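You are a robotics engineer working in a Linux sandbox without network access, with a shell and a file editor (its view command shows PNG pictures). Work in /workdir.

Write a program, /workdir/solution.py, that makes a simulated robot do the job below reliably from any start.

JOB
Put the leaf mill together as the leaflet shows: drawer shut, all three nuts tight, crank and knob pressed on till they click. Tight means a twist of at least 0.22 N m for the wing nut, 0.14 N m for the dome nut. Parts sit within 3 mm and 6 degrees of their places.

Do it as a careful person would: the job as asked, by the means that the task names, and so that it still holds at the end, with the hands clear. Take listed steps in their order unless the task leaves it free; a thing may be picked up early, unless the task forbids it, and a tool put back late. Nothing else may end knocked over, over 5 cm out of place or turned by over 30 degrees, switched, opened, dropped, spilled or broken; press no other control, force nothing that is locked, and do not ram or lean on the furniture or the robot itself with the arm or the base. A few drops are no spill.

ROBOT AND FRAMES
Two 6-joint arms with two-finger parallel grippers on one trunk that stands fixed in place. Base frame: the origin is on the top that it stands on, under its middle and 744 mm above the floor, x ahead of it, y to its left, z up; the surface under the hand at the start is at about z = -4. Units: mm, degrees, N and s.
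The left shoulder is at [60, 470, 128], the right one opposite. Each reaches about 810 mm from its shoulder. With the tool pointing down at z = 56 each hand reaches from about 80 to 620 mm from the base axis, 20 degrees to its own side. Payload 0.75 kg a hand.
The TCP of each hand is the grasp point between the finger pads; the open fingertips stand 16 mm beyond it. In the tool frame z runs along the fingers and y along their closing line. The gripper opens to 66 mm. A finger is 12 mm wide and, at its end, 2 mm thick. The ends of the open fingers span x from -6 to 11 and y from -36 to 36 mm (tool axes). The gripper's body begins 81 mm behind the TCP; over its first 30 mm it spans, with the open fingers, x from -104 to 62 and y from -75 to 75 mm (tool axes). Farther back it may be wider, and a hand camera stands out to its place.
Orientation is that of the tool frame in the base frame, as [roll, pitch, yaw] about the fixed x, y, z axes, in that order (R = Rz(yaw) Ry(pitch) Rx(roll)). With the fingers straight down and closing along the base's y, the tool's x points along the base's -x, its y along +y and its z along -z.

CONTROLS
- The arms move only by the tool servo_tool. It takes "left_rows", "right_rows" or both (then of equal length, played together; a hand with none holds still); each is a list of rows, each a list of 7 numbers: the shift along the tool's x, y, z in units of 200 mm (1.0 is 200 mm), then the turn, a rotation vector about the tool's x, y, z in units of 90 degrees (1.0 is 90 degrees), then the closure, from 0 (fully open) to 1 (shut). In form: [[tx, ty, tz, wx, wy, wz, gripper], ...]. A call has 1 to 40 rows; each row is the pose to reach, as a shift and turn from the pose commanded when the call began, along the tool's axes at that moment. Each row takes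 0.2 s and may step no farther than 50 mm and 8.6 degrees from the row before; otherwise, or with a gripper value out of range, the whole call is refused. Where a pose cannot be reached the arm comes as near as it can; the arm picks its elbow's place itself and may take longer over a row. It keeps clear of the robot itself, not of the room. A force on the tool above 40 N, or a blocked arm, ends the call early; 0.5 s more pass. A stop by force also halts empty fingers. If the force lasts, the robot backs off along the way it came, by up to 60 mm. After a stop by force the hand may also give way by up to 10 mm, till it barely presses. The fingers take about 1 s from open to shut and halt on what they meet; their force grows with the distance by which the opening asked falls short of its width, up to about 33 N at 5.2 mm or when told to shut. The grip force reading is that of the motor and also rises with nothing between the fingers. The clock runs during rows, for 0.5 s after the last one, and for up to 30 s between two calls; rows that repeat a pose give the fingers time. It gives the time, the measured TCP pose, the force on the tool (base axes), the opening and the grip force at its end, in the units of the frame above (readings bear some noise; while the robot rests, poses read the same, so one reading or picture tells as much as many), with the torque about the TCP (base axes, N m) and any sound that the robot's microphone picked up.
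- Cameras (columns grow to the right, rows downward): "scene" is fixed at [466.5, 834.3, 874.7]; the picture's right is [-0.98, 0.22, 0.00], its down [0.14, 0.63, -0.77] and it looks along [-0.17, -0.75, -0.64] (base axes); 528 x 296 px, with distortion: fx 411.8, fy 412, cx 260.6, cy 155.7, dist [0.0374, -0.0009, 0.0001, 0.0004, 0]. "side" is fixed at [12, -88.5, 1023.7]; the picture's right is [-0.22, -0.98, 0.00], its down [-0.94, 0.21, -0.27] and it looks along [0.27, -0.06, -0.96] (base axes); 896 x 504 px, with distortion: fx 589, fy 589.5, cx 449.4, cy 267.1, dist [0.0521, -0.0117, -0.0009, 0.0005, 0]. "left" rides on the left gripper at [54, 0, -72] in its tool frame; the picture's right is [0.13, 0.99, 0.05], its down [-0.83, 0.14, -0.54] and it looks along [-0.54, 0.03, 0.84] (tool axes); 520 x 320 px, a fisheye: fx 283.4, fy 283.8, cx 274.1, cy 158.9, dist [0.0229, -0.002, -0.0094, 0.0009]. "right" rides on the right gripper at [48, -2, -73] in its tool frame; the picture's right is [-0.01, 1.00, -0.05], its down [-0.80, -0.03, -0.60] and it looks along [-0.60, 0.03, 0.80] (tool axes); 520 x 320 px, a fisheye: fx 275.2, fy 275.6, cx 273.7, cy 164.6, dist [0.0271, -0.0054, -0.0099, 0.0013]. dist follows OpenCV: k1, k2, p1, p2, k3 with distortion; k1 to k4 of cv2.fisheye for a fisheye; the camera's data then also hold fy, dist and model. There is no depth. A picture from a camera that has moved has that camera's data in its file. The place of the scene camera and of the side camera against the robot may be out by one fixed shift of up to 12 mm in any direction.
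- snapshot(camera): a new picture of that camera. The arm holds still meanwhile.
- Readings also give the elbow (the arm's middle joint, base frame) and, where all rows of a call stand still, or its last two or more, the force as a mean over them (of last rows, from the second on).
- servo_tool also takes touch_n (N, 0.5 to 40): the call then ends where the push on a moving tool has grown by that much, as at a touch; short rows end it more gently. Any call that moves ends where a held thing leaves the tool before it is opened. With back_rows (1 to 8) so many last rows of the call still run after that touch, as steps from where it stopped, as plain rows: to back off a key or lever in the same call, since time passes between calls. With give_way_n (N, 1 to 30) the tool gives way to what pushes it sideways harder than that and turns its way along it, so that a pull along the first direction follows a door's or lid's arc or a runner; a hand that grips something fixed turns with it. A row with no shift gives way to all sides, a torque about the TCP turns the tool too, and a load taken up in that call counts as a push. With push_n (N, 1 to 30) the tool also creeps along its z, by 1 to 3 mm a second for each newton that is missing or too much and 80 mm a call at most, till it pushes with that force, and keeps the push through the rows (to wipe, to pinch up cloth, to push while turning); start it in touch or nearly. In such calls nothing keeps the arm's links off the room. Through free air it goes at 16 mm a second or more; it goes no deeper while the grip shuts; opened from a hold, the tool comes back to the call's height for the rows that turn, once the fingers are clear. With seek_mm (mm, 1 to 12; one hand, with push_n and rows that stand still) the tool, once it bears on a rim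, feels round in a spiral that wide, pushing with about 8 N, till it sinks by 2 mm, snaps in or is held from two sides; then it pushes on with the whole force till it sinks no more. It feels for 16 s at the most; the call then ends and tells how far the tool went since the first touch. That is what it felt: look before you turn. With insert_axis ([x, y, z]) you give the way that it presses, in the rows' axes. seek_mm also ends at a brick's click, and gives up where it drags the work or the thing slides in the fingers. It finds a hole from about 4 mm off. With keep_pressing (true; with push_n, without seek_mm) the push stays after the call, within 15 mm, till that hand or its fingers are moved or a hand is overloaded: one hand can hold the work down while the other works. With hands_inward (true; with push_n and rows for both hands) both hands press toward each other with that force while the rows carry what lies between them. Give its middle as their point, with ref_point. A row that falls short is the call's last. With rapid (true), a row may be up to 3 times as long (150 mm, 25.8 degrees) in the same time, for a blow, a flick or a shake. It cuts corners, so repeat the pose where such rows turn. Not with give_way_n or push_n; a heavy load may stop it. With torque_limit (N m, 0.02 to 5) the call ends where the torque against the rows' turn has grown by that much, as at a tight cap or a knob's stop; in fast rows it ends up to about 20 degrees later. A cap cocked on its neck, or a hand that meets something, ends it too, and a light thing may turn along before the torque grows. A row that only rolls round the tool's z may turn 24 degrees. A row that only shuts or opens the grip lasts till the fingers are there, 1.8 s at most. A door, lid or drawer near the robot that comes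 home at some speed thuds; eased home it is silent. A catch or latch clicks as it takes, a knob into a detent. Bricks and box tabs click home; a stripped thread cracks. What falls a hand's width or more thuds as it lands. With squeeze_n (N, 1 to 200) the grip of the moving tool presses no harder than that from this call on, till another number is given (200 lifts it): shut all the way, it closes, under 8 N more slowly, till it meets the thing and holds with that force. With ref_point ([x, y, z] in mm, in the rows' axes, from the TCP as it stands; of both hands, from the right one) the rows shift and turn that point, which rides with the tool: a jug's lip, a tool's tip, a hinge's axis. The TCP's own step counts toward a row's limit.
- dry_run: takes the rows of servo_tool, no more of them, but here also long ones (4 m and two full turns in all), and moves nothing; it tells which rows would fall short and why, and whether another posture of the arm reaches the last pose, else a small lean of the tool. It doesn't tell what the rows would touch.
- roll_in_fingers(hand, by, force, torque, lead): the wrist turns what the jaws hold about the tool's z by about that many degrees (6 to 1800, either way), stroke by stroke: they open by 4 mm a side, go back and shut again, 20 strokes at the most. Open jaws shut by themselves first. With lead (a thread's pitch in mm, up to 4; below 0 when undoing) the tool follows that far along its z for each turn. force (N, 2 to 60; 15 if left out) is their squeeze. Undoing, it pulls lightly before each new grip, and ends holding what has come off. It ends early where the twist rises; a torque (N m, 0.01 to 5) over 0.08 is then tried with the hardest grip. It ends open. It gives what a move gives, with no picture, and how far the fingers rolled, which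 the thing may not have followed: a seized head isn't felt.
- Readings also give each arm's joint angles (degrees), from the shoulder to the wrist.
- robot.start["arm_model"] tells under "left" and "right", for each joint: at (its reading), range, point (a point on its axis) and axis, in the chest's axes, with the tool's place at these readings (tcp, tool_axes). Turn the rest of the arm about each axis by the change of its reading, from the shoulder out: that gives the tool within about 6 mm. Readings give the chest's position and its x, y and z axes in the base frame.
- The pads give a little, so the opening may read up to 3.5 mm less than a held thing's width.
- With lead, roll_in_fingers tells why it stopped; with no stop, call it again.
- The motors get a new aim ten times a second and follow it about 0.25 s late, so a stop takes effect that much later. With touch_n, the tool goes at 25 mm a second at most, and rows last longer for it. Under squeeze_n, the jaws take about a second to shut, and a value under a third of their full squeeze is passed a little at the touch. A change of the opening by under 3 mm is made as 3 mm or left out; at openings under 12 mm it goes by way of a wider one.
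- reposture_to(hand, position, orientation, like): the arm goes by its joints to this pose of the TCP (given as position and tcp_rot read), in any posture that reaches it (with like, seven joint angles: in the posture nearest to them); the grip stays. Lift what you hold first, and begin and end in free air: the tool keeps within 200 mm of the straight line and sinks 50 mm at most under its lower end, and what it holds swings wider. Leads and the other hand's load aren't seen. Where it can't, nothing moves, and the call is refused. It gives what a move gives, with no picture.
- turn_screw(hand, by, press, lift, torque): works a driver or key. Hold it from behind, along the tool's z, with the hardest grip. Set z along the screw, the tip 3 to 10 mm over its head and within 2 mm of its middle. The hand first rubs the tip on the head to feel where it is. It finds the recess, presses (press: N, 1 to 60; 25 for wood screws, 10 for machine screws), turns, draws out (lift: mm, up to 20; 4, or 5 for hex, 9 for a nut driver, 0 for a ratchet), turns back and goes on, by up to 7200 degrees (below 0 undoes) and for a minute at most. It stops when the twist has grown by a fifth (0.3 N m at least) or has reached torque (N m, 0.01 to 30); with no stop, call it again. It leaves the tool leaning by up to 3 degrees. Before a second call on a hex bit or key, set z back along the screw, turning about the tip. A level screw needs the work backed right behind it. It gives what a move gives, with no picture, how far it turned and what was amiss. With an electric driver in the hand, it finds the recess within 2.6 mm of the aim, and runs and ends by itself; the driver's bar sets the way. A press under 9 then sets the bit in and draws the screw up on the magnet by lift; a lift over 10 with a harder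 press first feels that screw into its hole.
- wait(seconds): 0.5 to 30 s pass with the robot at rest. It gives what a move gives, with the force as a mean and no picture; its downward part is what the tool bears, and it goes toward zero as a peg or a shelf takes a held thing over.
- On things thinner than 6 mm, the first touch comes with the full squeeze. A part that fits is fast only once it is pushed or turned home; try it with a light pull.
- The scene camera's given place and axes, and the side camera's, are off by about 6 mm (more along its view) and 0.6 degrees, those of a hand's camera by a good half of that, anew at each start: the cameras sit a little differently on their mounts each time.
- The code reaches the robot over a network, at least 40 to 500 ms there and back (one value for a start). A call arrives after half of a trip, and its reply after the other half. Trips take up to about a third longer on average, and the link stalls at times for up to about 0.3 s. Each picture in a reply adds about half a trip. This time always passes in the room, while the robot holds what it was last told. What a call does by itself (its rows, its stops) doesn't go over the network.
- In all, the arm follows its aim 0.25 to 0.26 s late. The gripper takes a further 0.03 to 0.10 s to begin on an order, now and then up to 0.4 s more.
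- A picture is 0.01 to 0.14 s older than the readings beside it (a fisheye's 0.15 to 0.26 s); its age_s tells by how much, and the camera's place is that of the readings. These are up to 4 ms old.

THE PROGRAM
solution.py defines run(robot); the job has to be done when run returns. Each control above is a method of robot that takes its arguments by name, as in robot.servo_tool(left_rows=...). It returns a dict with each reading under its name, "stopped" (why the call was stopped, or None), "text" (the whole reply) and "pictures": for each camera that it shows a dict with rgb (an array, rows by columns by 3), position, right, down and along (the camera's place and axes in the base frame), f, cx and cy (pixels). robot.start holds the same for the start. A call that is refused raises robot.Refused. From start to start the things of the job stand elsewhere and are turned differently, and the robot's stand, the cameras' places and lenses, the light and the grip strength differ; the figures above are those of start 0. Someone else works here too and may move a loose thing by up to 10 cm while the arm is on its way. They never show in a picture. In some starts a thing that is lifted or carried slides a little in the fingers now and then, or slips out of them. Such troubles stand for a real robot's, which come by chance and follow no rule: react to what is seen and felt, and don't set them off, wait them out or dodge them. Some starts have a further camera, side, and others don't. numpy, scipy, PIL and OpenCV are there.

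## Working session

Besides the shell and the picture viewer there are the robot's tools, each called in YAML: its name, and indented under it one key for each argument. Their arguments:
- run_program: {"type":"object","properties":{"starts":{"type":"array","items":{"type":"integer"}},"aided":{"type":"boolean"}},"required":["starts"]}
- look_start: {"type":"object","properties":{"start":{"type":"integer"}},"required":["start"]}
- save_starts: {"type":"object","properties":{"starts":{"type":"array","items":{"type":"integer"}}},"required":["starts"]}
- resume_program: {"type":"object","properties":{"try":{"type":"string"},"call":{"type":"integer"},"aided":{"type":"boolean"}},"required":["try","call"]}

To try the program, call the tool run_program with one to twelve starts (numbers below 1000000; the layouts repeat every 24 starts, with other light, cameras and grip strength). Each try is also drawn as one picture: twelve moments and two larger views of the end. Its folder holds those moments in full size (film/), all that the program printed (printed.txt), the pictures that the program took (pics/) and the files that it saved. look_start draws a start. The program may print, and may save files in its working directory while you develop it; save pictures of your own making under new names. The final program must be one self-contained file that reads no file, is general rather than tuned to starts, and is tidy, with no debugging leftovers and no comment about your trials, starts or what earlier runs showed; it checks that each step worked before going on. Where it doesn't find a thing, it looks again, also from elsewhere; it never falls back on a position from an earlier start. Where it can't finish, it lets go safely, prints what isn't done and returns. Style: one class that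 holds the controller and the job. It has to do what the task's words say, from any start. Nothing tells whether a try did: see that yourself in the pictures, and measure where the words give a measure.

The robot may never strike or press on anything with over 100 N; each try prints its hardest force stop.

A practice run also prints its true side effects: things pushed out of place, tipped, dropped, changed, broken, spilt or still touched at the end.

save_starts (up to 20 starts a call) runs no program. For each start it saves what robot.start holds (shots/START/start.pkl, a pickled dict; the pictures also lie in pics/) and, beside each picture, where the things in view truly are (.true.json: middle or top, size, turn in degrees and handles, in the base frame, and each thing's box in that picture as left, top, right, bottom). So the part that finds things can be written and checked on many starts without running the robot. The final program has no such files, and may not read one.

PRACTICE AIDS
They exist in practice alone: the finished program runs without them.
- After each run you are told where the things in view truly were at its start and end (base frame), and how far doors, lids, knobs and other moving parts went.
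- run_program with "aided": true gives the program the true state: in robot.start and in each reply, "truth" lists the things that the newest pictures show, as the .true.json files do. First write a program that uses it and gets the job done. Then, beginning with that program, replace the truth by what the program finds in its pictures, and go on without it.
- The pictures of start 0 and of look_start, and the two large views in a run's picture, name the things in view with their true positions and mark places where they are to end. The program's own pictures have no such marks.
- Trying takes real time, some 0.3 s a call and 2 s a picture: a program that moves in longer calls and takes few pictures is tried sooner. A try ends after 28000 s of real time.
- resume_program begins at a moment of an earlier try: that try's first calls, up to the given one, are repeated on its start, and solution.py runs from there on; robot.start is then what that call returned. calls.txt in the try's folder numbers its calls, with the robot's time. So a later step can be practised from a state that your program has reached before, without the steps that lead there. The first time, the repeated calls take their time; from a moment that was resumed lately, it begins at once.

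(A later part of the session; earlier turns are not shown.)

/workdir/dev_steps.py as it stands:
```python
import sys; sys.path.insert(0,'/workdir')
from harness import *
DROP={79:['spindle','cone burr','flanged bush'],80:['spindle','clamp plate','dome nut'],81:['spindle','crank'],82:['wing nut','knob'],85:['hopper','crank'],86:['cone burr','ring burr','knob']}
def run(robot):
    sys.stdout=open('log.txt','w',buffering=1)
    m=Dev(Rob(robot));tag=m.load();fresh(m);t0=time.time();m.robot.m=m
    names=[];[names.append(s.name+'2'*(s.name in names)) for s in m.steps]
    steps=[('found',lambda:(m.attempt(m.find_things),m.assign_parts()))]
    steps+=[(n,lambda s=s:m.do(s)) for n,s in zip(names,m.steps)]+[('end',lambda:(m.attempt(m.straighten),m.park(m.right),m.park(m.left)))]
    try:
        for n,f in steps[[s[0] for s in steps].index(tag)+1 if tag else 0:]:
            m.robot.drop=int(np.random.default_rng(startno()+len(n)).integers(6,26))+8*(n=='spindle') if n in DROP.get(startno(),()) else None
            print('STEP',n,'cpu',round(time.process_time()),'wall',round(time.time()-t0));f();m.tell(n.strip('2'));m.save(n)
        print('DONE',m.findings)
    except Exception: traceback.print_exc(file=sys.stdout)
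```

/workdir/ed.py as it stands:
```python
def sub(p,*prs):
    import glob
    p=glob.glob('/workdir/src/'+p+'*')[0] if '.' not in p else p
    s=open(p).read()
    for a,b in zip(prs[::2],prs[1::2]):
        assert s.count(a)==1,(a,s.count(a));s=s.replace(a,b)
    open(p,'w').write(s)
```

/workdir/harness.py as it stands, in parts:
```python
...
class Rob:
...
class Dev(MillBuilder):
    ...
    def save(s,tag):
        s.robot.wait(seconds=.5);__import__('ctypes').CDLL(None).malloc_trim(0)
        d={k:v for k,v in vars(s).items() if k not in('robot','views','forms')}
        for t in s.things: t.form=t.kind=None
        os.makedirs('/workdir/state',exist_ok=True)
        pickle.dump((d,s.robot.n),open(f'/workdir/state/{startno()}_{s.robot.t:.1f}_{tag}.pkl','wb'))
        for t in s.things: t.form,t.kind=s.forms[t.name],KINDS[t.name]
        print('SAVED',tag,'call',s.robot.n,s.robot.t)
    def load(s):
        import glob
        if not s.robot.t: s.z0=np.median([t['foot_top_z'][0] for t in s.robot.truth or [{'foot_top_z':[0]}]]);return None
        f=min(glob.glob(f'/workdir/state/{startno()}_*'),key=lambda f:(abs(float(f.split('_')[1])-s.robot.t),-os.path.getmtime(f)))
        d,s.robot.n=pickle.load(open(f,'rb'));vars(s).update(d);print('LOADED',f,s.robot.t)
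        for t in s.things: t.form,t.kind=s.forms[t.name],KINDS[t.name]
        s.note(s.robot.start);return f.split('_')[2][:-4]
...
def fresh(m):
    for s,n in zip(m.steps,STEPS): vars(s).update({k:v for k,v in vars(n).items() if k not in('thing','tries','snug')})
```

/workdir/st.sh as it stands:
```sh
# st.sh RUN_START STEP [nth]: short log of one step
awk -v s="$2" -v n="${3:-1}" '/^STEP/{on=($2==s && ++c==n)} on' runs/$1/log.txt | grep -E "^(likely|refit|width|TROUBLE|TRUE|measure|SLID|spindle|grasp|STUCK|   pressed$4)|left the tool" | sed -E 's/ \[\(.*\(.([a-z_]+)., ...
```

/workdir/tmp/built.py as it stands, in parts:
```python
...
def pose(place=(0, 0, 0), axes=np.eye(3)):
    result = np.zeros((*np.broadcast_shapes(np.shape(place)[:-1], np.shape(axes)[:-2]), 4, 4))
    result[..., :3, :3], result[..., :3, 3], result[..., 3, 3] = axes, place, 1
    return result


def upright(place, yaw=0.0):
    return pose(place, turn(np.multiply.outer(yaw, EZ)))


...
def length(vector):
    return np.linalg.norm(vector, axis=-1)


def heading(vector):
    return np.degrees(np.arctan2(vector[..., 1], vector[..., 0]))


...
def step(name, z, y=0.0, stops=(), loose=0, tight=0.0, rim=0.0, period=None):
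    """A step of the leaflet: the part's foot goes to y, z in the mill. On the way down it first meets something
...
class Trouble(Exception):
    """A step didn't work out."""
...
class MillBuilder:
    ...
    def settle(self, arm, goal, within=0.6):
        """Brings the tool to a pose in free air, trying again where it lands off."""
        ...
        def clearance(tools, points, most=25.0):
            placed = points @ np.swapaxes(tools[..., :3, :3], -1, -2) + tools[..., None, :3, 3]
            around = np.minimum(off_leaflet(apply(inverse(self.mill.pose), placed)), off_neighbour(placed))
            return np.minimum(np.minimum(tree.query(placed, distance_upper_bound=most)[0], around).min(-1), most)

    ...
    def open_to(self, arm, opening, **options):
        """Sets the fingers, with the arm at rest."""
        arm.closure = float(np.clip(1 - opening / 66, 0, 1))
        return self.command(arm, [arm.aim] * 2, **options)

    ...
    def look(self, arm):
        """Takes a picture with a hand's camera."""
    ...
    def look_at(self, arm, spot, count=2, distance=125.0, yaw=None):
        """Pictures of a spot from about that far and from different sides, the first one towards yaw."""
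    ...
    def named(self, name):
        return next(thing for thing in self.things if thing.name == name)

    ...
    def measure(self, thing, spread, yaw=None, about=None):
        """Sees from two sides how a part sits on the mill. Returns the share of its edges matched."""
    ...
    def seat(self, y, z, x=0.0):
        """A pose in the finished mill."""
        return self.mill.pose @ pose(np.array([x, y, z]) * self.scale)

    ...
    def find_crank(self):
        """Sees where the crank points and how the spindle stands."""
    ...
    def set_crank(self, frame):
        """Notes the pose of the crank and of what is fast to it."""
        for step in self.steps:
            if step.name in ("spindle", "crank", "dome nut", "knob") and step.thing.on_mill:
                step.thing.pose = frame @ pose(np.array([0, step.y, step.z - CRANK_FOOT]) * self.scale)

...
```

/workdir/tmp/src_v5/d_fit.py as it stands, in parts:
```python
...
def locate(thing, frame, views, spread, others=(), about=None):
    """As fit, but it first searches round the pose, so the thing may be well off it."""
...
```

```bash
cd /workdir && cat lib.py | head -50; cat sheet.py
```

```text
import glob as _g, pickle, json, time, os, sys
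_src=''.join(open(_f).read() for _f in sorted(_g.glob('/workdir/src/*.py')))
_fn='/workdir/tmp/built.py'
if not os.path.exists(_fn) or open(_fn).read()!=_src: open(_fn,'w').write(_src)
exec(compile(_src,_fn,'exec'));cv2.setNumThreads(1)
np.set_printoptions(precision=2,suppress=True,linewidth=220)
def rpose(r,h): return pose(r[h+'_position'],Rotation.from_euler('xyz',r[h+'_tcp_rot'],degrees=True).as_matrix())
def cpose(p): return pose(p['position'],Rotation.from_matrix(np.transpose([p['right'],p['down'],p['along']])).as_matrix())
def old_views(run,arms=None):
    L=[x for x in pickle.load(open(run+'/log.pkl','rb')) if x[0]=='snap']; V=[]; arms=arms or {}
    for h in SIDES:
        l=[x for x in L if x[1]==h]
        if not l: continue
        M=np.mean([inverse(rpose(x[4],h))@cpose(x[3]['pictures'][h]) for x in l],0);M[:3,:3]=Rotation.from_matrix(M[:3,:3]).as_matrix()
        p=l[0][3]['pictures'][h]
        arms.setdefault(h,SimpleNamespace(name=h,mount=M,errors=0*ERROR_SPREAD,focal=np.array([p['f'],p['fy']])))
        g=np.array([x[3]['pictures'][h]['rgb'][...,1] for x in l]); m=cv2.erode((np.percentile(g,70,axis=0)>85).astype(np.uint8),disc(4))
        for x in l:
            p=x[3]['pictures'][h]
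            v=SimpleNamespace(arm=arms[h],joints=joints_at(h,rpose(x[4],h)),rgb=p['rgb'],tone=np.log(p['rgb'].astype(np.float32)+10),clear=m,dist=p['dist'],middle=np.array([p['cx'],p['cy']]),opening=x[4][h+'_opening'],truth=x[3].get('truth'),tag=x[2])
            place_view(v);V.append(v)
    return arms,V
def ray(v,uv):
    n=cv2.fisheye.undistortPoints(np.asarray(uv,float).reshape(-1,1,2),np.array([[v.focal[0],0,v.middle[0]],[0,v.focal[1],v.middle[1]],[0,0,1]]),np.array(v.dist,float)).reshape(-1,2)
    return unit(np.c_[n,np.ones(len(n))]@v.pose[:3,:3].T)
def sheet(ims,n,path,scale=1):
    h=max(i.shape[0] for i in ims);w=max(i.shape[1] for i in ims)
    ims=[cv2.copyMakeBorder(np.ascontiguousarray(i),0,h-i.shape[0],0,w-i.shape[1],0) for i in ims]
    while len(ims)%n: ims.append(np.zeros_like(ims[0]))
    o=np.vstack([np.hstack(ims[i:i+n]) for i in range(0,len(ims),n)])
    if scale!=1:o=cv2.resize(o,None,fx=scale,fy=scale,interpolation=cv2.INTER_CUBIC if scale>1 else cv2.INTER_AREA)
    cv2.imwrite(path,o[...,::-1] if o.ndim==3 else o)
def tri(obs):
    A=np.zeros((3,3));b=np.zeros(3)
    for v,uv in obs:
        d=ray(v,uv)[0];M=np.eye(3)-np.outer(d,d);A+=M;b+=M@v.pose[:3,3]
    return np.linalg.solve(A,b)
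def rect(v,F,ax,ur,vr,w,k=4,gam=.7,g=10):
    """rectify on plane of frame F; ax=(u axis,v axis), w=third coordinate"""
    U,W=np.meshgrid(np.arange(ur[0],ur[1],1/k),np.arange(vr[1],vr[0],-1/k));P=np.full(U.shape+(3,),float(w));P[...,ax[0]]=U;P[...,ax[1]]=W
    o=(255*(sample(v.rgb,project(v,apply(F,P)),cv2.INTER_CUBIC)/255.)**gam).astype(np.uint8)
    for a in range(-300,300,g):
        for b in range(-300,300,g):
            x,y=int((a-ur[0])*k),int((vr[1]-b)*k)
            if 0<=x<o.shape[1] and 0<=y<o.shape[0]: cv2.circle(o,(x,y),2 if a%50==0 and b%50==0 else 1,(0,255,255) if a and b else (0,255,0),-1)
    return o
def cviews(s,runs=('007',)):
    arms,z=pickle.load(open(f'/workdir/tmp/cal{s}.pkl','rb'));V=[]
    for r in runs: V+=old_views(f'/workdir/runs/{r}_start{s}',arms)[1]
    return V,z
import sys,glob,cv2,numpy as np
F=[f for a in sys.argv[2:] for f in sorted(glob.glob(a))];n=int(sys.argv[1]);ims=[cv2.imread(f) for f in F]
h=max(i.shape[0] for i in ims);w=max(i.shape[1] for i in ims)
ims=[cv2.copyMakeBorder(i,0,h-i.shape[0],0,w-i.shape[1],0) for i in ims]
while len(ims)%n: ims.append(0*ims[0])
o=np.vstack([np.hstack(ims[i:i+n]) for i in range(0,len(ims),n)]);s=min(1,1600/o.shape[1]);cv2.imwrite('/workdir/tmp/a.png',cv2.resize(o,None,fx=s,fy=s,interpolation=cv2.INTER_AREA))
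```

```bash
cd /workdir && python sheet.py 4 runs/046_start86/v13[78]_fork.png runs/046_start86/v17[78]_fork.png runs/046_start86/v14[29]_dome.png runs/046_start86/v15[01]_dome.png "runs/046_start64/*fork.png" "runs/046_start85/*fork.png"; grep -h "left sees" runs/04[3-6]*/log.txt | cut -c1-70
```

```text
left sees 0.3022022270001657 [-0.73 -0.29  0.45] [-50.1   17.33  92.52
left sees 0.31576103968740876 [-1.83  1.08  0.75] [-45.79  10.16  97.8
left sees 0.3112185179885351 [-0.58 -1.78 -0.11] [-47.08  14.09  98.83
left sees 0.3310020717530032 [-0.29 -3.3  -0.42] [-47.06  13.91  99.1 
left sees 0.34074363024192095 [ 0.03 -2.3   1.07] [-46.34  14.15  98.7
left sees 0.30843592834188793 [-0.64  0.82 -3.26] [-47.67  13.08 100.7
left sees 0.2694762234342241 [ 0.33 -0.91 -3.33] [-47.36  13.25 100.57
left sees 0.36842643747983767 [-0.17  2.59 -2.64] [-47.16  13.47 100.4
left sees 0.2247514648849719 [-1.14 -2.65  0.69] [-47.24  13.2  100.61
left sees 0.28874652805975065 [ 0.12 -4.45  1.14] [-46.28  13.98  99.5
left sees 0.32008739877822634 [ 1.08 -1.96 -0.66] [-49.3   15.65  95.8
left sees 0.34410192458478944 [ 0.54 -2.08 -0.3 ] [-49.37  15.54  95.2
left sees 0.2889651428493045 [ 0.77 -4.7   0.04] [-56.04  30.04  71.31
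left sees 0.3319466566420464 [0.74 4.38 0.93] [-49.96  23.66  82.32 -7
left sees 0.27194239676596604 [0.18 2.81 2.27] [-50.7   24.13  81.07 -
left sees 0.2081125132223483 [ 1.97 -0.89  2.27] [-51.12  23.59  81.05
```

View /workdir/tmp/a.png

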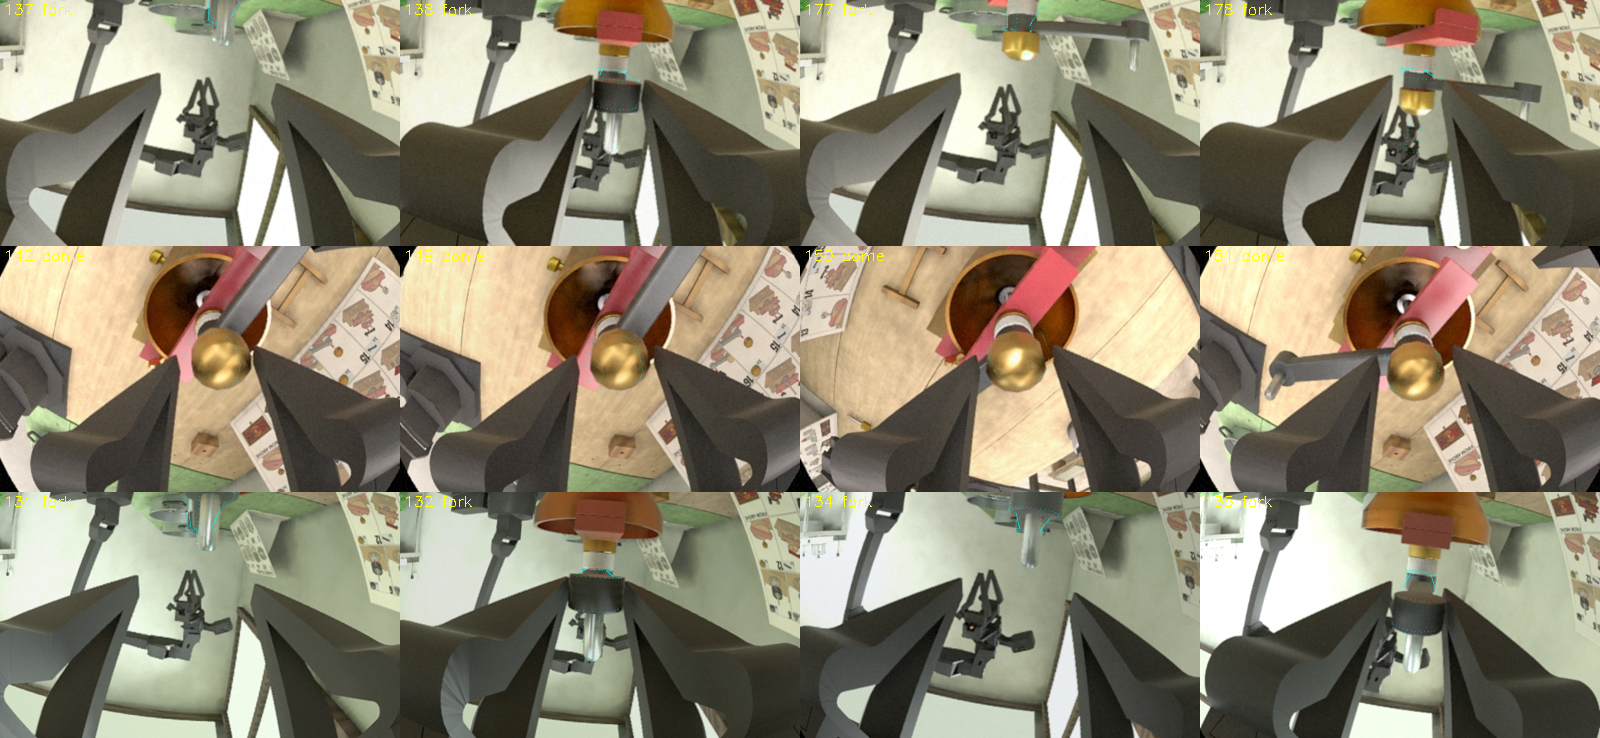

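```bash
cd /workdir && sed -n '/def refit/,$p' src/z2_see.py; bash st.sh 046_start86 dome | grep -E "^(measure|TROUBLE)" -A1 | tail -32
```

```text
    def refit(self, thing, views):
        """Fits a resting thing anew near where it was last seen. Tells whether it is there."""
        if thing.name == "spindle" and thing.pose[2, 2] > 0.9:
            there = self.refit(self.named("peg block"), views)
            waist = apply(self.in_peg_block(), EZ * 14)
            way = unit(apply(thing.pose, EZ * 130) - waist)
            thing.pose = pose(waist - 14 * way, turn(np.degrees(np.cross(thing.pose[:3, 2], way))) @ thing.pose[:3, :3])
            return there
        others, turns = self.neighbours(thing, thing.pose), thing.kind.period > 0 or abs(thing.pose[2, 2]) < 0.99
        frame, _ = locate(thing, thing.pose, views, [3, 3, 0, 0, 0, 4 * turns], others, pose(thing.pose[:3, 3]))
        likeness = self.likeness(thing, frame, views)
        print("refit", thing.name, round(likeness, 2), frame[:3, 3] - thing.pose[:3, 3]) #D
        if likeness > 0.27:
            thing.pose = frame
        for view in views: self.show(view, thing, "pre") #D
        return likeness > 0.27

    def find_again(self, thing):
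        """Looks for a thing where it was last seen, then round there, and then all over the table."""
        step, last = next(step for step in self.steps if step.thing is thing), thing.pose
        thing.on_mill = length((last - self.goal_of(step))[:2, 3]) < 15 and step.name != "drawer"
        if thing.on_mill:
            with suppress(Lost):
                self.is_seated(step)
                return
        thing.on_mill, spot = False, np.append(last[:2, 3], self.table)
        if thing.name == "spindle" and self.find_spindle() > 0.24:
            return
        rests, found = [shifted(rest, EZ * self.table) for rest in resting_poses(thing)], [(0.27, None)]
        if thing.name == "clamp plate":
            rests.append(pose(EZ * (self.table + PLATE_REST * self.scale)))
        propped = propped_poses(thing, rests)
        if self.off_mill(spot) < 20:
            propped += [shifted(rest, EZ * DECK * self.scale) for rest in rests]
        for wide in (False, True):
            self.make_way_for(arm := self.nearer_arm(spot))
            views = self.survey() if wide else self.look_at(arm, spot, 4, 270)
            chart = Chart(views, self.table, *(TABLE if wide else np.clip([spot[:2] - 270, spot[:2] + 270], *TABLE)))
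            for rank, thing.pose in enumerate(self.likely_poses(thing, chart, views, rests, propped)[:2 + wide]):
                found.append((self.inspect(thing, views, rests, propped) - 0.08 * bool(rank), thing.pose))
                if found[-1][0] > 0.37:
                    return
        best = max(found, key=lambda candidate: candidate[0])[1]
        thing.pose = last if best is None else best
        if best is None:
            raise Trouble(f"the {thing.name} isn't found")

    def inspect(self, thing, far_views, rests, propped):
        """Sees from close by how a thing lies that has been spotted from afar. Returns its likeness."""
        middle, size = middle_of(thing, thing.pose), max(thing.form.radius, thing.form.top / 2)
        self.make_way_for(arm := self.nearer_arm(middle))
        close = self.look_at(arm, middle, 3, 125 + size)
        views = close + nearest_views(thing, thing.pose, [view for view in far_views if view.arm is arm], 3)
        chart = Chart(views, self.table, middle - size - 60, middle + size + 60)
        thing.pose = (self.likely_poses(thing, chart, views, rests, propped) or [thing.pose])[0]
        if thing.name == "spindle":
            self.find_ends(thing, views)
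        for other in self.neighbours(thing, thing.pose):
            if other.kind.grasps and not other.on_mill and self.likeness(other, other.pose, close) < 0.25:
                self.refit(other, close)
        return np.median([self.likeness(thing, thing.pose, [view]) for view in close]) if self.refit(thing, close) else 0

    def find_ends(self, spindle, views):
        """Finds the ends of the spindle where it lies. Its thread is darker than the shaft next to it."""
        def darkening(frame):
            shaft, thread = (apply(frame, np.outer(np.arange(z, z + 6, 0.5), EZ) * self.scale) for z in (126, 137))
            return sum(tint_at(shaft, [view])[0] - tint_at(thread, [view])[0] for view in views)

        moves = pose(np.outer(np.arange(-60, 61), spindle.pose[:3, 2]))
        best = moves[agreement(spindle, spindle.pose, views, self.neighbours(spindle, spindle.pose), moves).argmax()] @ spindle.pose
        spindle.pose = max(best, best @ pose(EZ * SPINDLE_LENGTH * self.scale, turn(EX * 180)), key=darkening)

    def check_place(self, spot, radius, left_out):
        """Makes sure that nothing has been moved on to a place: the loose things round it are where they were."""
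        near = [thing for thing in self.things if thing.kind.grasps and not thing.on_mill and thing is not left_out
                and length((thing.pose[:3, 3] - spot)[:2]) < 100 + radius + thing.form.radius]
        self.make_way_for(arm := self.nearer_arm(spot))
        views = self.look_at(arm, spot, 3, 300) if near else []
        for thing in near:
            if self.likeness(thing, thing.pose, nearest_views(thing, thing.pose, views, 2)) < 0.25:
                self.make_way_for(arm := self.nearer_arm(thing.pose[:3, 3]))
                if not self.refit(thing, self.look_at(arm, thing.pose[:3, 3], 1, 170 + thing.form.radius)):
                    raise Lost(thing)

    def check_grip(self, arm):
        """Sees how the load sits in the fingers. Its weight may have drawn it down, which looks much like
        a shift towards the camera, or round if it is held off its middle."""
        thing, view, pads, held = arm.load, self.look(arm), arm.tool @ pose(PAD - 4 * EZ), arm.tool @ arm.grip
        play = {"hopper": [1.5, 0.7, 0.7, 2, 2.5, 6], "drawer": [1.5, 0.4, 0.3, 0.3, 1, 1], "spindle": [0, 0.4, 0, 0.3, 0, 0]
                }.get(thing.name, [1.5, 0.4, 0.15, 0.3, 0.5, 1.0 * bool(thing.kind.period)])
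        middle, small = thing.form.middle * thing.scale, max(thing.form.radius, thing.form.top) < 40
        plumb = upright(pads[:3, 3], heading(pads[:3, 1]) - 90)
        swing = 8 * (abs(apply(inverse(plumb) @ held, middle)[0]) > 10)
        firm, quality = locate(thing, held, [view], play, about=pads)
        spread = [play[0] / 4, play[1], 3, play[3], play[4] + swing, play[5]]
        loose, loose_quality = locate(thing, shifted(held, EZ * -2), [view], spread, about=plumb)
        sunk, shift = (apply(firm, middle) - apply(loose, middle))[2], (inverse(pads) @ firm @ inverse(held) @ pads)[0, 3]
        slid = sunk > 1 and loose_quality - quality > (-0.03 if abs(shift) > 1 else 0.18 + 0.06 * small)
        thing.pose = loose if slid else firm
        d = inverse(arm.tool) @ thing.pose #D
        print("SLID\n" * int(slid) + "grip", thing.name, round(quality, 2), round(loose_quality, 2), round(shift, 1), round(sunk, 1), d[:3, 3] - arm.grip[:3, 3], turn_of(d[:3, :3] @ arm.grip[:3, :3].T)) #D
        arm.grip = inverse(arm.tool) @ thing.pose
        self.show(view, thing, "held") #D

    def find_spindle(self):
        """Sees how the spindle leans in its foot bearing or its peg block. Returns the share of its edges matched."""
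        spindle = self.named("spindle")
        foot, play = (self.seat(0, SPINDLE_FOOT), 0.2) if spindle.on_mill else (self.in_peg_block(), 1)
        self.make_way_for(self.right)
        tip, views, others = SimpleNamespace(form=self.forms["spindle's tip"], scale=self.scale), [], self.neighbours(spindle, foot)
        for most in (3.6, 8):  # the shaft mirrors its surroundings, so the tip is looked for first
            views += self.look_at(self.right, apply(foot, EZ * 133 * self.scale), 2, 135)
            frame, quality = max((locate(tip, foot @ pose(axes=turn(lean)), views, [0, 0, 0.3, 1.3, 1.3, 0], others)
                                  for lean in flat_grid(most, 2.5)), key=lambda fitted: fitted[1])
            if quality > 0.27:
                break
        old = spindle.pose #D
        spindle.pose, _ = fit(spindle, pose(foot[:3, 3], frame[:3, :3]), views, [play, play, 0.05, 0.5, 0.5, 0], others, (2, 1.2))
        print("spindle", round(quality, 2), "tip", spindle.pose[:2, 2] * 145, "moved", (spindle.pose - old)[:2, 2] * 145) #D
        for view in views: self.show(view, spindle, "spin") #D
        self.tell("spindle") #D
        return quality

    def measure(self, thing, spread, yaw=None, about=None):
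        """Sees from two sides how a part sits on the mill. Returns the share of its edges matched."""
        top = apply(thing.pose, thing.form.middle * [1, 1, 1.7] * thing.scale)
        views = self.look_at(self.right, top, 2, 120 + thing.form.radius / 2, yaw)
        near, far = (locate(thing, thing.pose, views, np.multiply(spread, wider), self.neighbours(thing, thing.pose), about)
                     for wider in (1, [2, 2, 3, 2, 2, 4]))
        thing.pose, quality = far if far[1] > near[1] + 0.1 else near
        print("measure", thing.name, round(near[1], 2), round(far[1], 2), apply(inverse(self.mill.pose), thing.pose[:3, 3]) / self.scale, turn_of((inverse(self.mill.pose) @ thing.pose)[:3, :3])[2].round(1), "tilt", arccos(thing.pose[2, 2]).round(1)) #D
        for view in views: self.show(view, thing, "seat") #D
        self.tell(thing.name) #D
        return quality
measure crank 0.1 0.1 [ 0.09 0.07 184.1 ] 179.7 tilt 0.1
TRUE crank [282, -135, 186] 156 6 [165, 207] mill z [176.07 218.57]
measure crank 0.12 0.08 [ 4.29 -1.78 184 ] 138.7 tilt 2.2
TRUE crank [282, -135, 186] 156 6 [165, 207] mill z [176.07 218.57]
TROUBLE the hand came down on something @straddle_top.settle
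measure crank 0.09 0.09 [ -1.33 0.81 184.09] 136.8 tilt 0.7
TRUE crank [282, -134, 186] 156 6 [165, 207] mill z [176.07 218.57]
measure crank 0.08 0.08 [ 0.25 2.19 184.09] 137.9 tilt 1.0
TRUE crank [282, -134, 186] 156 6 [165, 207] mill z [176.07 218.57]
TROUBLE the hand came down on something @straddle_top.settle
measure crank 0.11 0.07 [ 5.39 -2.37 183.94] 135.1 tilt 2.8
TRUE crank [283, -134, 186] 156 6 [165, 207] mill z [176.07 218.57]
measure crank 0.11 0.08 [ 0.15 2.56 184.08] 79.4 tilt 1.2
TRUE crank [283, -134, 186] 156 6 [165, 207] mill z [176.07 218.57]
measure crank 0.11 0.1 [ -0.5 -1.38 184.07] -161.5 tilt 0.7
TRUE crank [282, -135, 186] 148 7 [165, 207] mill z [176.07 218.57]
measure crank 0.09 0.1 [ -0.32 -1.55 184.11] -179.4 tilt 0.7
TRUE crank [282, -135, 186] 148 7 [165, 207] mill z [176.07 218.57]
TROUBLE the dome nut isn't where it was [('fit_dome_nut', 2040)]
measure dome nut 0.1 0.14 [ 0.73 -1.67 200.42] -179.4 tilt 0.7
TRUE dome nut [313, -155, 196] -8 7 [185, 208] mill z [196.31 219.59]
--
TROUBLE the dome nut isn't where it was @take.grip
likely dome nut [457 301]0 [579 346]108
--
TROUBLE the dome nut isn't found [('find_again', 1370)]
likely dome nut [626 22]12 [581 20]102
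--
TROUBLE the dome nut isn't found [('find_again', 1370)]
likely dome nut [568 68]12 [573 21]24
--
TROUBLE the dome nut isn't found [('find_again', 1370)]
```

```bash
cd /workdir && cp -r src tmp/src_v6 && grep -h "^measure crank" runs/04[3-6]*/log.txt | awk '{print ($3>$4-0.1?$3:$4)}' | sort -n | uniq -c | tr '\n' ';'; echo; sed -n '1,/def refit/p' src/z2_see.py; cat ed.py; grep SAVED runs/046_start86/log.txt runs/046_start63/log.txt | tail -12
```

```text
      1 0.08;      3 0.09;      1 0.1;      3 0.11;      1 0.12;      1 0.13;      1 0.15;      1 0.17;      1 0.22;      1 0.23;      2 0.24;      1 0.26;      3 0.27;      3 0.28;      2 0.29;      1 0.3;      2 0.31;      1 0.32;      1 0.33;      1 0.34;      4 0.35;      3 0.37;      4 0.38;      2 0.39;      4 0.4;      2 0.41;      1 0.42;      3 0.43;      4 0.44;      3 0.45;      6 0.46;      2 0.47;      3 0.48;      3 0.49;      1 0.5;      1 0.51;      1 0.52;

    # ------------------------------------------------------------ seeing

    def look(self, arm):
        """Takes a picture with a hand's camera."""
        picture = self.robot.snapshot(camera=arm.name)["pictures"][arm.name]
        if len(arm.mounts) < 10:
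            axes = np.transpose([picture["right"], picture["down"], picture["along"]])
            arm.mounts.append(inverse(arm.read) @ pose(picture["position"], axes))
            mean = np.mean(arm.mounts, axis=0)
            arm.mount = pose(mean[:3, 3], Rotation.from_matrix(mean[:3, :3]).as_matrix())
            arm.focal = np.array([picture["f"], picture["fy"]])
        view = SimpleNamespace(arm=arm, joints=arm.joints, rgb=np.asarray(picture["rgb"], np.uint8),
                               dist=picture["dist"], middle=np.array([picture["cx"], picture["cy"]]))
        view.opening = arm.opening #D
        place_view(view)
        view.edges, view.clear = edge_field(view.rgb), clear_of_fingers(view, arm.opening)
        return view

    def look_at(self, arm, spot, count=2, distance=125.0, yaw=None):
        """Pictures of a spot from about that far and from different sides, the first one towards yaw."""
        yaws, leans, ranges = np.mgrid[0:360:20, -20:21:10, 0:121:30].reshape(3, -1)
        tools = np.array([pose(spot, hand_axes(*angles)) @ pose((distance + more) * np.array([0.62, 0, -0.78]) - [50, 0, -72])
                          for *angles, more in zip(yaws, leans, ranges)])
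        joints, points = joints_for(arm, tools), hand_points(66)
        merit = -ranges / 30 - np.abs(leans) / 25 - np.abs(joints[:, 5]) / 200
        lowest = self.table + np.where(np.abs(tools[:, 1, 3] + 130) < 410, 55, 115)  # other kits lie to both sides
        merit[(leeway(joints) < 4) | (tools[:, 2, 3] < lowest) | (self.cramping(arm, tools) > 0)] = -np.inf
        clearance, wanted, views = self.room(), heading(-arm.tool[:3, 0]) if yaw is None else yaw, []
        while len(views) < count and np.isfinite(merit.max()):
            best = np.argmax(merit - np.abs(wrapped(yaws - wanted)) / (200 if yaw is None else 30))
            if clearance(shifted(tools[best], np.outer((0, 40), EZ)), points).min() > 14:
                self.travel(arm, tools[best])
                if arm.closure:
                    self.open_to(arm, 66)
                views.append(self.look(arm))
                merit -= np.maximum(0, 1 - np.abs(wrapped(yaws - yaws[best])) / 80) * 6
            merit[best] = -np.inf
        return views

    def survey(self):
        """Pictures of the whole table, taken with both hands."""
        views = []
        for arm in (self.left, self.right):
            if self.things:
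                self.make_way_for(arm)
            elif arm.tool[2, 3] < 310:
                self.glide(arm, within_reach(arm, shifted(arm.tool[None], EZ * (320 - arm.tool[2, 3])))[0], 20)
            arm.closure = 0.0
            for x, y, z, yaw, lean, roll in LOOKOUTS[arm.name]:
                tool = pose((x, y, z), hand_axes(yaw, lean) @ turn(EX * roll))
                if self.things:
                    self.travel(arm, within_reach(arm, shifted(tool[None], EZ * max(0, 275 - z)))[0])
                else:
                    self.swing(arm, tool)
                views.append(self.look(arm))
        return views

    def calibrate(self, views, rounds):
        self.table, disagreement = calibrate(self.arms, views, self.table, rounds)
        print("cal", self.table, disagreement) #D
        for arm in self.arms:
            arm.tool = tool_poses(arm.name, arm.joints[None], arm.errors)[0]
        if disagreement > 1:
            raise Trouble("the pictures of the table don't agree")

    def new_thing(self, name):
        return SimpleNamespace(name=name, kind=KINDS[name], form=self.forms[name], scale=self.scale, pose=None,
                               on_mill=False, tried=[])

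    def named(self, name):
        return next(thing for thing in self.things if thing.name == name)

    def nearer_arm(self, spot):
        return self.left if length((spot - shoulder("right"))[:2]) > 560 and spot[1] > 0 else self.right

    def neighbours(self, thing, frame):
        """The things that may hide some of this one."""
        reach = thing.form.radius + thing.form.top * length(frame[:2, 2])
        return [other for other in self.things if other is not thing and length(
            other.pose[:2, 3] - frame[:2, 3]) < other.form.radius + other.form.top + reach]

    def likeness(self, thing, frame, views):
        """How well edges and colour in the views bear out a thing at that pose: over 0.4 if it is there."""
        return agreement(thing, frame, views, others=self.neighbours(thing, frame))[0] - min(0.33, colour_penalty(
            thing, tint_at(apply(frame, thing.form.core * thing.scale), views)))

    def is_free(self, thing, frame):
        """Whether a thing could be there without reaching into another or into the leaflet."""
        points = apply(frame, thing.form.core * thing.scale)
        x, y, _ = apply(inverse(self.mill.pose), points.mean(0))
        return not (x > 205 and -230 < y < 200) and not any(
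            is_solid(other.form, apply(inverse(other.pose), points) / other.scale).mean() > 0.15
            for other in self.neighbours(thing, frame))

    def likely_poses(self, thing, chart, views, rests, propped=()):
        """The likeliest poses of a thing at different places on the chart, the best one first.
        It may lie in one of the propped ways only next to another thing."""
        results, clearance, skin = [], self.room(thing), thing.form.skin * thing.scale
        for number, rest in enumerate((*rests, *propped)):
            leans, period = number >= len(rests), thing.kind.period if abs(rest[2, 2]) > 0.9999 else 360
            yaws = np.arange(0, period or 1, min(12, 240 / length(apply(rest, thing.form.points)[:, :2]).max()))
            spots = (frame for _, frame in chart.spots(thing, rest, yaws, 60)
                     if self.is_free(thing, frame) and (not leans or clearance(frame, skin) < 20))
            for frame in islice(spots, 3 if leans else 5):
                near, middle = nearest_views(thing, frame, views, 6 if propped else 4), middle_of(thing, frame)
                if period and not leans and thing.form.radius < 25 > thing.form.top:
                    turns = upright(middle, np.arange(0, period, 12)) @ shifted(frame, -middle)
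                    frame = max(turns, key=lambda turned: agreement(thing, turned, near)[0])
                frame, quality = fit(thing, frame, near, [3, 3, 2 * leans, 6 * leans, 6 * leans, 8 * bool(period)],
                                     reaches=(4, 3, 2, 1.2)[0 if leans else 2:], about=pose(middle))
                merit = self.likeness(thing, frame, near) + quality / 2 - (0.68 if leans else 0.47 if rest[2, 2] > 0.99 else 0.55)
                edges = sum(len(seen_edges(thing, frame, view)) for view in near) / max(1, len(near))
                results.append((max(merit, merit * edges) if propped else merit, frame))  # more edges explained count more
        found = []
        for _, frame in sorted(results, key=lambda result: -result[0]):
            if all(length(middle_of(thing, frame) - middle_of(thing, better)) > 30 for better in found):
                found.append(frame)
        print("likely", thing.name, *[f"{f[:2, 3].round()}{arccos(f[2, 2]):.0f}" for f in found[:2]]) #D
        return found

    def chart_things(self, views):
        """Finds the mill's base, which tells the size of all parts, and then the parts."""
        chart = Chart(views, self.table, *TABLE)
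        self.mill, guesses = self.new_thing("base"), []
        for self.mill.scale in np.arange(0.9, 1.15, 0.02):
            guesses.append((*chart.spots(self.mill, pose(EZ * self.table), np.arange(-16, 17, 2), 1)[0], self.mill.scale))
        _, frame, self.mill.scale = max(guesses, key=lambda guess: guess[0])
        self.mill.pose, _ = fit(self.mill, frame, nearest_views(self.mill, frame, views, 8), [5, 5, 0, 0, 0, 5], grow=3)
        self.scale, self.things = self.mill.scale, [self.mill]
        for name in list(KINDS)[1:]:
            for _ in range(KINDS[name].count):
                thing = self.new_thing(name)
                if name == "spindle":
                    thing.pose = self.in_peg_block()
                else:
                    rest = pose(EZ * (self.table + PLATE_REST * self.scale * (name == "clamp plate")))
                    thing.pose = self.likely_poses(thing, chart, views, [rest])[0]
                self.things.append(thing)

    def in_peg_block(self):
        return shifted(self.named("peg block").pose, EZ * 4.5 * self.scale)

    def find_things(self):
        """Finds everything from high up. Then closer views refine the calibration and the base's place."""
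        views = self.survey()
        self.calibrate(views, CALIBRATION_ROUNDS)
        self.chart_things(views)
        close = self.look_at(self.right, self.seat(0, DECK)[:3, 3], 5, 170)
        spots = [thing.pose[:3, 3] for thing in self.things if thing.form.radius < 30]
        for arm in self.arms:
            self.make_way_for(arm)
            own = [spot for spot in spots if self.nearer_arm(spot) is arm] + [np.array([x, 40, self.table]) for x in (170, 330)]
            for number, spot in enumerate(sorted(own, key=lambda spot: abs(spot[1]))):
                views += self.look_at(arm, spot, 1, 164, heading(spot - shoulder(arm.name)) + 70 * (number % 3 - 1))
        self.make_way_for(self.right)
        table = self.table
        self.calibrate(views + close, CALIBRATION_ROUNDS[-1:])
        for thing in self.things:
            thing.pose = shifted(thing.pose, EZ * (self.table - table))
        self.mill.pose, quality = fit(self.mill, self.mill.pose, close, [3, 3, 0.05, 0, 0, 3], grow=2, reaches=(2, 1.5, 1.2))
        print("base", quality, self.mill.pose[:3, 3], heading(self.mill.pose[:3, 0]), self.mill.scale, self.scale) #D
        if quality < 0.2:
            raise Trouble("the mill's base isn't found")
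        self.scale = self.mill.scale
        for thing in self.things:
            thing.scale = self.scale
        self.plate_rest = apply(self.named("clamp plate").pose, table_grid((-55, -80), (56, 81), 10, 0).reshape(-1, 3))

    def refit(self, thing, views):
def sub(p,*prs):
    import glob
    p=glob.glob('/workdir/src/'+p+'*')[0] if '.' not in p else p
    s=open(p).read()
    for a,b in zip(prs[::2],prs[1::2]):
        assert s.count(a)==1,(a,s.count(a));s=s.replace(a,b)
    open(p,'w').write(s)
runs/046_start86/log.txt:SAVED bearing bar call 996 2477.4
runs/046_start86/log.txt:SAVED flanged bush call 1050 2598.2
runs/046_start86/log.txt:SAVED nylon collar call 1088 2680.0
runs/046_start86/log.txt:SAVED crank call 1134 2776.3
runs/046_start63/log.txt:SAVED found call 136 327.8
runs/046_start63/log.txt:SAVED drawer call 233 503.2
runs/046_start63/log.txt:SAVED foot bearing call 289 598.7
runs/046_start63/log.txt:SAVED spindle call 322 661.7
runs/046_start63/log.txt:SAVED cone burr call 366 744.4
runs/046_start63/log.txt:SAVED ring burr call 426 856.9
runs/046_start63/log.txt:SAVED spacer call 484 977.2
runs/046_start63/log.txt:SAVED spacer2 call 543 1100.4
```

```bash
cd /workdir && for d in runs/04[3-6]*; do [ -f $d/log.txt ] && awk -v d=$d '/^STEP/{s=$2} /^measure crank/{m=$0; q=($3>$4-0.1?$3:$4)} /^TRUE crank/{if(m&&q<0.31&&d!~/86/)print substr(d,6),s,m,"|",$3,$4,$5,$6,$7; m=""}' $d/log.txt; done | sed 's/  */ /g' | cut -c1-150
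```

```text
045_start59 knob measure crank 0.29 0.31 [ 0.04 4.48 184.1 ] 171.5 tilt 2.1 | [334.0, -88.0, 193.0] 81.0 3
045_start59 end measure crank 0.28 0.31 [ 1.42 -3.48 184.05] -1.3 tilt 1.8 | [331.0, -173.0, 193.0] -90.0 2
045_start59 end measure crank 0.26 0.26 [ 2.83 2.22 184.05] 0.6 tilt 1.7 | [334.0, -166.0, 195.0] -89.0 2
046_start80 dome measure crank 0.27 0.28 [ -0.06 -1.76 184.16] -0.5 tilt 0.8 | [328.0, -145.0, 179.0] -90.0 6
046_start80 dome measure crank 0.29 0.29 [ -0.49 2.17 184.08] -178.7 tilt 1.0 | [326.0, -66.0, 179.0] 91.0 6
046_start80 dome measure crank 0.27 0.29 [ -0.67 2.53 184. ] -176.6 tilt 1.2 | [325.0, -66.0, 179.0] 92.0 6
046_start80 dome measure crank 0.24 0.25 [ 0.49 3.07 184.01] -179.3 tilt 1.5 | [328.0, -65.0, 179.0] 91.0 6
046_start80 dome measure crank 0.22 0.22 [ 0.62 2.84 184.05] -179.4 tilt 1.4 | [328.0, -65.0, 179.0] 91.0 6
046_start80 dome measure crank 0.28 0.3 [ 2.66 3.11 183.96] -176.9 tilt 1.9 | [329.0, -65.0, 179.0] 91.0 7
046_start80 dome measure crank 0.27 0.27 [ 3.7 3.59 183.97] -176.7 tilt 2.4 | [330.0, -65.0, 179.0] 91.0 6
046_start80 dome measure crank 0.28 0.28 [ 4.49 3.79 183.95] -176.3 tilt 2.8 | [331.0, -65.0, 179.0] 91.0 7
046_start80 dome measure crank 0.3 0.31 [ 5.18 3.72 183.87] -173.5 tilt 3.0 | [329.0, -65.0, 179.0] 94.0 7
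046_start80 dome measure crank 0.23 0.24 [ 0.7 3.59 184. ] -179.2 tilt 1.7 | [328.0, -65.0, 179.0] 91.0 7
046_start80 dome measure crank 0.24 0.25 [ 0.91 3.81 183.96] -179.0 tilt 1.8 | [328.0, -65.0, 179.0] 91.0 7
```

```bash
cd /workdir && cat > tmp/e1.py <<'EOF'
import sys; sys.path.insert(0,'/workdir')
from ed import sub
sub('z1',
'''        """Goes up, across and down to a pose, as high as is needed to clear everything."""
''','''        """Goes up, across and down to a pose, as high as is needed to clear everything. Midway, where the
        arm is fast and strays most, it needs more room."""
''',
'''            room = min(clearance(tools, points).min(), (points @ tools[:, 2, :3].T + tools[:, 2, 3] - floor).min())
''','''            need = np.interp(length(tools[:, None, :3, 3] - tools[[0, -1], :3, 3]).min(1), (0, 70), (1, 28 / max(wanted, 8)))
            room = min((clearance(tools, points, 29) / need).min(), (points @ tools[:, 2, :3].T + tools[:, 2, 3] - floor).min())
''')
sub('z3',
'''        crank = self.named("crank")
        yaw = heading(crank.pose[:3, 0])
        for spread in (10, 45):
            self.set_crank(upright(self.seat(0, CRANK_FOOT)[:3, 3], yaw))
            if self.measure(crank, [0.05, 0.05, 0.1, 1.2, 1.2, spread], about=self.seat(0, SPINDLE_FOOT)) > 0.25:
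                break
        self.set_crank(crank.pose)
''','''        crank, hub, foot = self.named("crank"), self.seat(0, CRANK_FOOT)[:3, 3], self.seat(0, SPINDLE_FOOT)
        spread = [0.05, 0.05, 0.1, 1.2, 1.2, 10]
        self.set_crank(upright(hub, heading(crank.pose[:3, 0])))
        if self.measure(crank, spread, about=foot) < 0.25:
            views = self.look_at(self.right, hub, 3, 210)
            self.set_crank(max((locate(crank, upright(hub, yaw), views, spread, about=foot) for yaw in range(0, 360, 8)),
                               key=lambda fitted: fitted[1])[0])
            if self.measure(crank, spread, about=foot) < 0.18:
                raise Trouble("the crank isn't seen")
        self.set_crank(crank.pose)
''',
'''np.array([0, 10 - CRANK_THROW, 4])''','''np.array([0, 13 - CRANK_THROW, 3])''',
'''        view = self.look(arm)
        seen, quality = locate(crank, crank.pose, [view], [2.5, 2.5, 2, 0, 0, 1])
''','''        self.settle(arm, crank.pose @ fork, 3)
        view = self.look(arm)
        seen, _ = locate(crank, crank.pose, [view], [2.5, 2, 2, 0, 0, 1])
''',
'''print("left sees", quality,''','''print("left sees", _,''',
'''            if not arm.load:
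                arm.closure = 1 - (25.8 * self.scale + 11) / 66
''','''            if step.snug and not arm.load:
                self.open_to(self.left, 0)
                if self.left.opening < 8:
                    raise Trouble("the left hand has lost the crank")
            if not arm.load:
                arm.closure = 1 - (25.8 * self.scale + 11) / 66
''')
EOF
python tmp/e1.py; grep -n "def locate" -A22 src/d_fit.py; sed -i 's/^DROP=.*/DROP={}/' dev_steps.py; cat > solution.py <<'EOF'
import sys; sys.path.insert(0,'/workdir')
from harness import *
def run(robot):
    sys.stdout=open('log.txt','w',buffering=1)
    m=Dev(Rob(robot));tag=m.load();fresh(m);t0=time.time();m.robot.m=m
    try:
        c=m.named('crank');m.set_crank(c.pose@upright((0,0,0),130))
        print('STEP dome');m.do(m.steps[-2]);m.save('dome nut');print(m.findings,time.time()-t0)
        m.find_crank()
    except Exception: traceback.print_exc(file=sys.stdout)
EOF
```

```text
120:def locate(thing, frame, views, spread, others=(), about=None):
121-    """As fit, but it first searches round the pose, so the thing may be well off it."""
122-    about = frame if about is None else about
123-    draws = np.random.default_rng(0).normal(size=(1500, 6)) * np.sign(spread)
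124-    draws[0] = 0
125-    guesses = draws * spread
126-    scores = agreement(thing, frame, views, others, about @ pose(guesses[:, :3], turn(guesses[:, 3:])) @ inverse(about))
127-    best = np.argsort(0.003 * length(draws) ** 2 - scores)[:3]
128-    fits = [fit(thing, frame, views, spread, others, about=about, guess=guesses[i]) for i in (0, *best)]
129-    return fits[np.argmax([quality for _, quality in fits] + np.array([0.02, 0, 0, 0]))]
```

resume_program:
  try: "046_start86"
  call: 1134
  aided: true

```text
start 86: the program ran to its end; ended at 3207 s after 162 calls; force stops 0; side effects: none; picture: runs/047_start86/film.png
truly, at the start (base frame, mm): powder drawer middle [286.0, 19.0, 13.0], turned -110.0 degrees; foot bearing middle [211.0, -323.0, 3.0], turned -132.0 degrees; spindle middle [498.0, -467.0, 67.0], turned -99.0 degrees; cone burr middle [171.0, -330.0, 4.0], turned -103.0 degrees; ring burr middle [216.0, -501.0, 5.0], turned -94.0 degrees; spacer middle [162.0, 28.0, 5.0], turned -80.0 degrees; spacer middle [394.0, 208.0, 5.0], turned -112.0 degrees; clamp plate middle [464.0, -114.0, 7.0], turned 90.0 degrees; copper hopper middle [480.0, 84.0, 19.0], turned -98.0 degrees; bearing bar middle [382.0, -331.0, -1.0], turned -85.0 degrees; flanged bush middle [375.0, 20.0, -2.0], turned -93.0 degrees; nylon collar middle [233.0, -188.0, -3.0], turned -120.0 degrees; wing nut middle [300.0, -352.0, 1.0], turned -89.0 degrees; wing nut middle [325.0, 161.0, 1.0], turned -99.0 degrees; crank middle [468.0, -314.0, 7.0], turned -90.0 degrees; dome nut middle [325.0, -439.0, 1.0], turned -106.0 degrees
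truly, at the end (base frame, mm): powder drawer middle [311.0, -156.0, 25.0], turned -94.0 degrees; foot bearing middle [330.0, -157.0, 61.0], turned -137.0 degrees; spindle middle [329.0, -155.0, 125.0], turned 130.0 degrees; cone burr middle [330.0, -157.0, 85.0], turned 124.0 degrees; ring burr middle [329.0, -158.0, 76.0], turned -141.0 degrees; spacer middle [324.0, -230.0, 76.0], turned -115.0 degrees; spacer middle [335.0, -85.0, 76.0], turned -161.0 degrees; clamp plate middle [330.0, -157.0, 94.0], turned 86.0 degrees; copper hopper middle [329.0, -156.0, 119.0], turned -131.0 degrees; bearing bar middle [330.0, -155.0, 146.0], turned 88.0 degrees; flanged bush middle [329.0, -154.0, 155.0], turned 53.0 degrees; nylon collar middle [330.0, -154.0, 168.0], turned -63.0 degrees; wing nut middle [325.0, -230.0, 108.0], turned -166.0 degrees; wing nut middle [335.0, -85.0, 108.0], turned 24.0 degrees; crank middle [334.0, -115.0, 188.0], turned 84.0 degrees; dome nut middle [329.0, -153.0, 196.0], turned -76.0 degrees
```

```bash
cd /workdir; grep -E "^measure|left sees| l [0-9]|twist|TROUBLE|N m|Trace|Error" runs/047_start86/log.txt | cut -c1-150; grep -n "^measure" -B3 runs/047_start86/log.txt | head -12 | cut -c1-100;  python sheet.py 2 "runs/047_start86/*fork.png"
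```

```text
measure crank 0.15 0.14 [ -0.51  -1.14 184.14] 134.1 tilt 0.6
measure crank 0.39 0.4 [  0.24  -2.43 184.7 ] 0.2 tilt 1.1
measure crank 0.43 0.5 [  1.08   1.89 184.55] -179.8 tilt 1.0
  #1169 2876s l 20  [337.1, -71.1, 308.9] [177.8, 69.5, 81.6] F [-2.7, 3.3, -0.5] Tz -0.05 o 49.8 0.0 
  #1170 2878s l 9  [338.0, -76.9, 230.7] [176.0, 70.9, 80.1] F [0.3, 0.0, 0.6] Tz -0.02 o 49.8 0.0 
  #1171 2882s l 12  [337.0, -76.0, 186.2] [176.6, 71.1, 80.6] F [0.0, -0.2, 1.3] Tz -0.03 o 49.8 0.0 
left sees 0.3126478371078961 [0.36 0.12 1.52] [-50.4   26.88  86.27 -86.92  42.44 105.15]
  #1173 2884s l 3  [337.0, -77.0, 186.7] [176.9, 71.6, 80.9] F [-0.9, 2.7, 1.1] Tz 0.06 o 49.8 0.1 
  #1174 2885s l 2  [335.8, -76.4, 187.1] [176.8, 71.8, 80.3] F [-2.6, 2.5, 1.2] Tz 0.02 o 21.8 0.1 
  #1268 3143s l 2  [338.5, -74.4, 186.4] [177.6, 71.5, 81.2] F [-0.6, 0.1, 1.1] Tz 0.01 o 17.5 33.1 
   twist 126 0.24
   twist 123 0.27
   twist 119 0.26
   twist 116 0.35
  #1283 3173s l 2  [339.0, -74.2, 186.6] [176.3, 71.5, 79.9] F [-0.1, -0.2, -0.3] Tz 0.04 o 42.2 0.0 
  #1284 3176s l 10  [337.9, -71.0, 232.6] [176.2, 71.4, 79.8] F [0.2, -0.2, -1.7] Tz 0.07 o 42.2 0.1 
  #1285 3181s l 20  [326.1, 306.9, 302.4] [-170.0, 7.8, 139.6] F [2.0, -1.1, 1.8] Tz 0.0 o 42.2 0.0 
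  #1286 3184s l 9  [295.4, 387.3, 310.8] [-179.5, -2.0, 158.2] F [2.8, -0.8, 1.2] Tz 0.0 o 42.2 0.0 
measure dome nut 0.55 0.56 [ -0.96   4.28 197.3 ] 0.0 tilt 1.2
['wing nut at 0.50 N m', 'wing nut at 0.45 N m', 'crank clicked', 'dome nut at 0.35 N m'] 753.3748242855072
measure crank 0.33 0.35 [  0.55   4.32 184.07] 177.8 tilt 2.0
5-      miss [-0.22  0.79  0.43]
6-  #1137 2787s r 17  [401.9, -164.1, 240.2] [-179.7, -2.6, -41.6] F [-0.2, 0.5, 1.3] Tz 0.0 o 66.0 
7-      miss [-0.44 -0.61  0.09]
8:measure crank 0.15 0.14 [ -0.51  -1.14 184.14] 134.1 tilt 0.6
--
18-      miss [ 0.8  -1.15  0.04]
19-  #1148 2819s r 17  [288.1, -164.7, 240.0] [179.3, 2.0, 139.1] F [-0.2, -2.2, -1.3] Tz -0.02 o 66
20-      miss [-0.02  0.   -0.53]
21:measure crank 0.39 0.4 [  0.24  -2.43 184.7 ] 0.2 tilt 1.1
--
37-  #1159 2847s r 2  [307.6, -159.3, 241.4] [-177.9, 0.3, -121.3] F [2.6, 3.7, 1.7] Tz 0.01 o 65.7 
38-  #1161 2852s r 17  [373.1, -147.9, 240.0] [-179.2, -2.5, -41.5] F [1.0, 1.2, 1.0] Tz -0.03 o 65.
```

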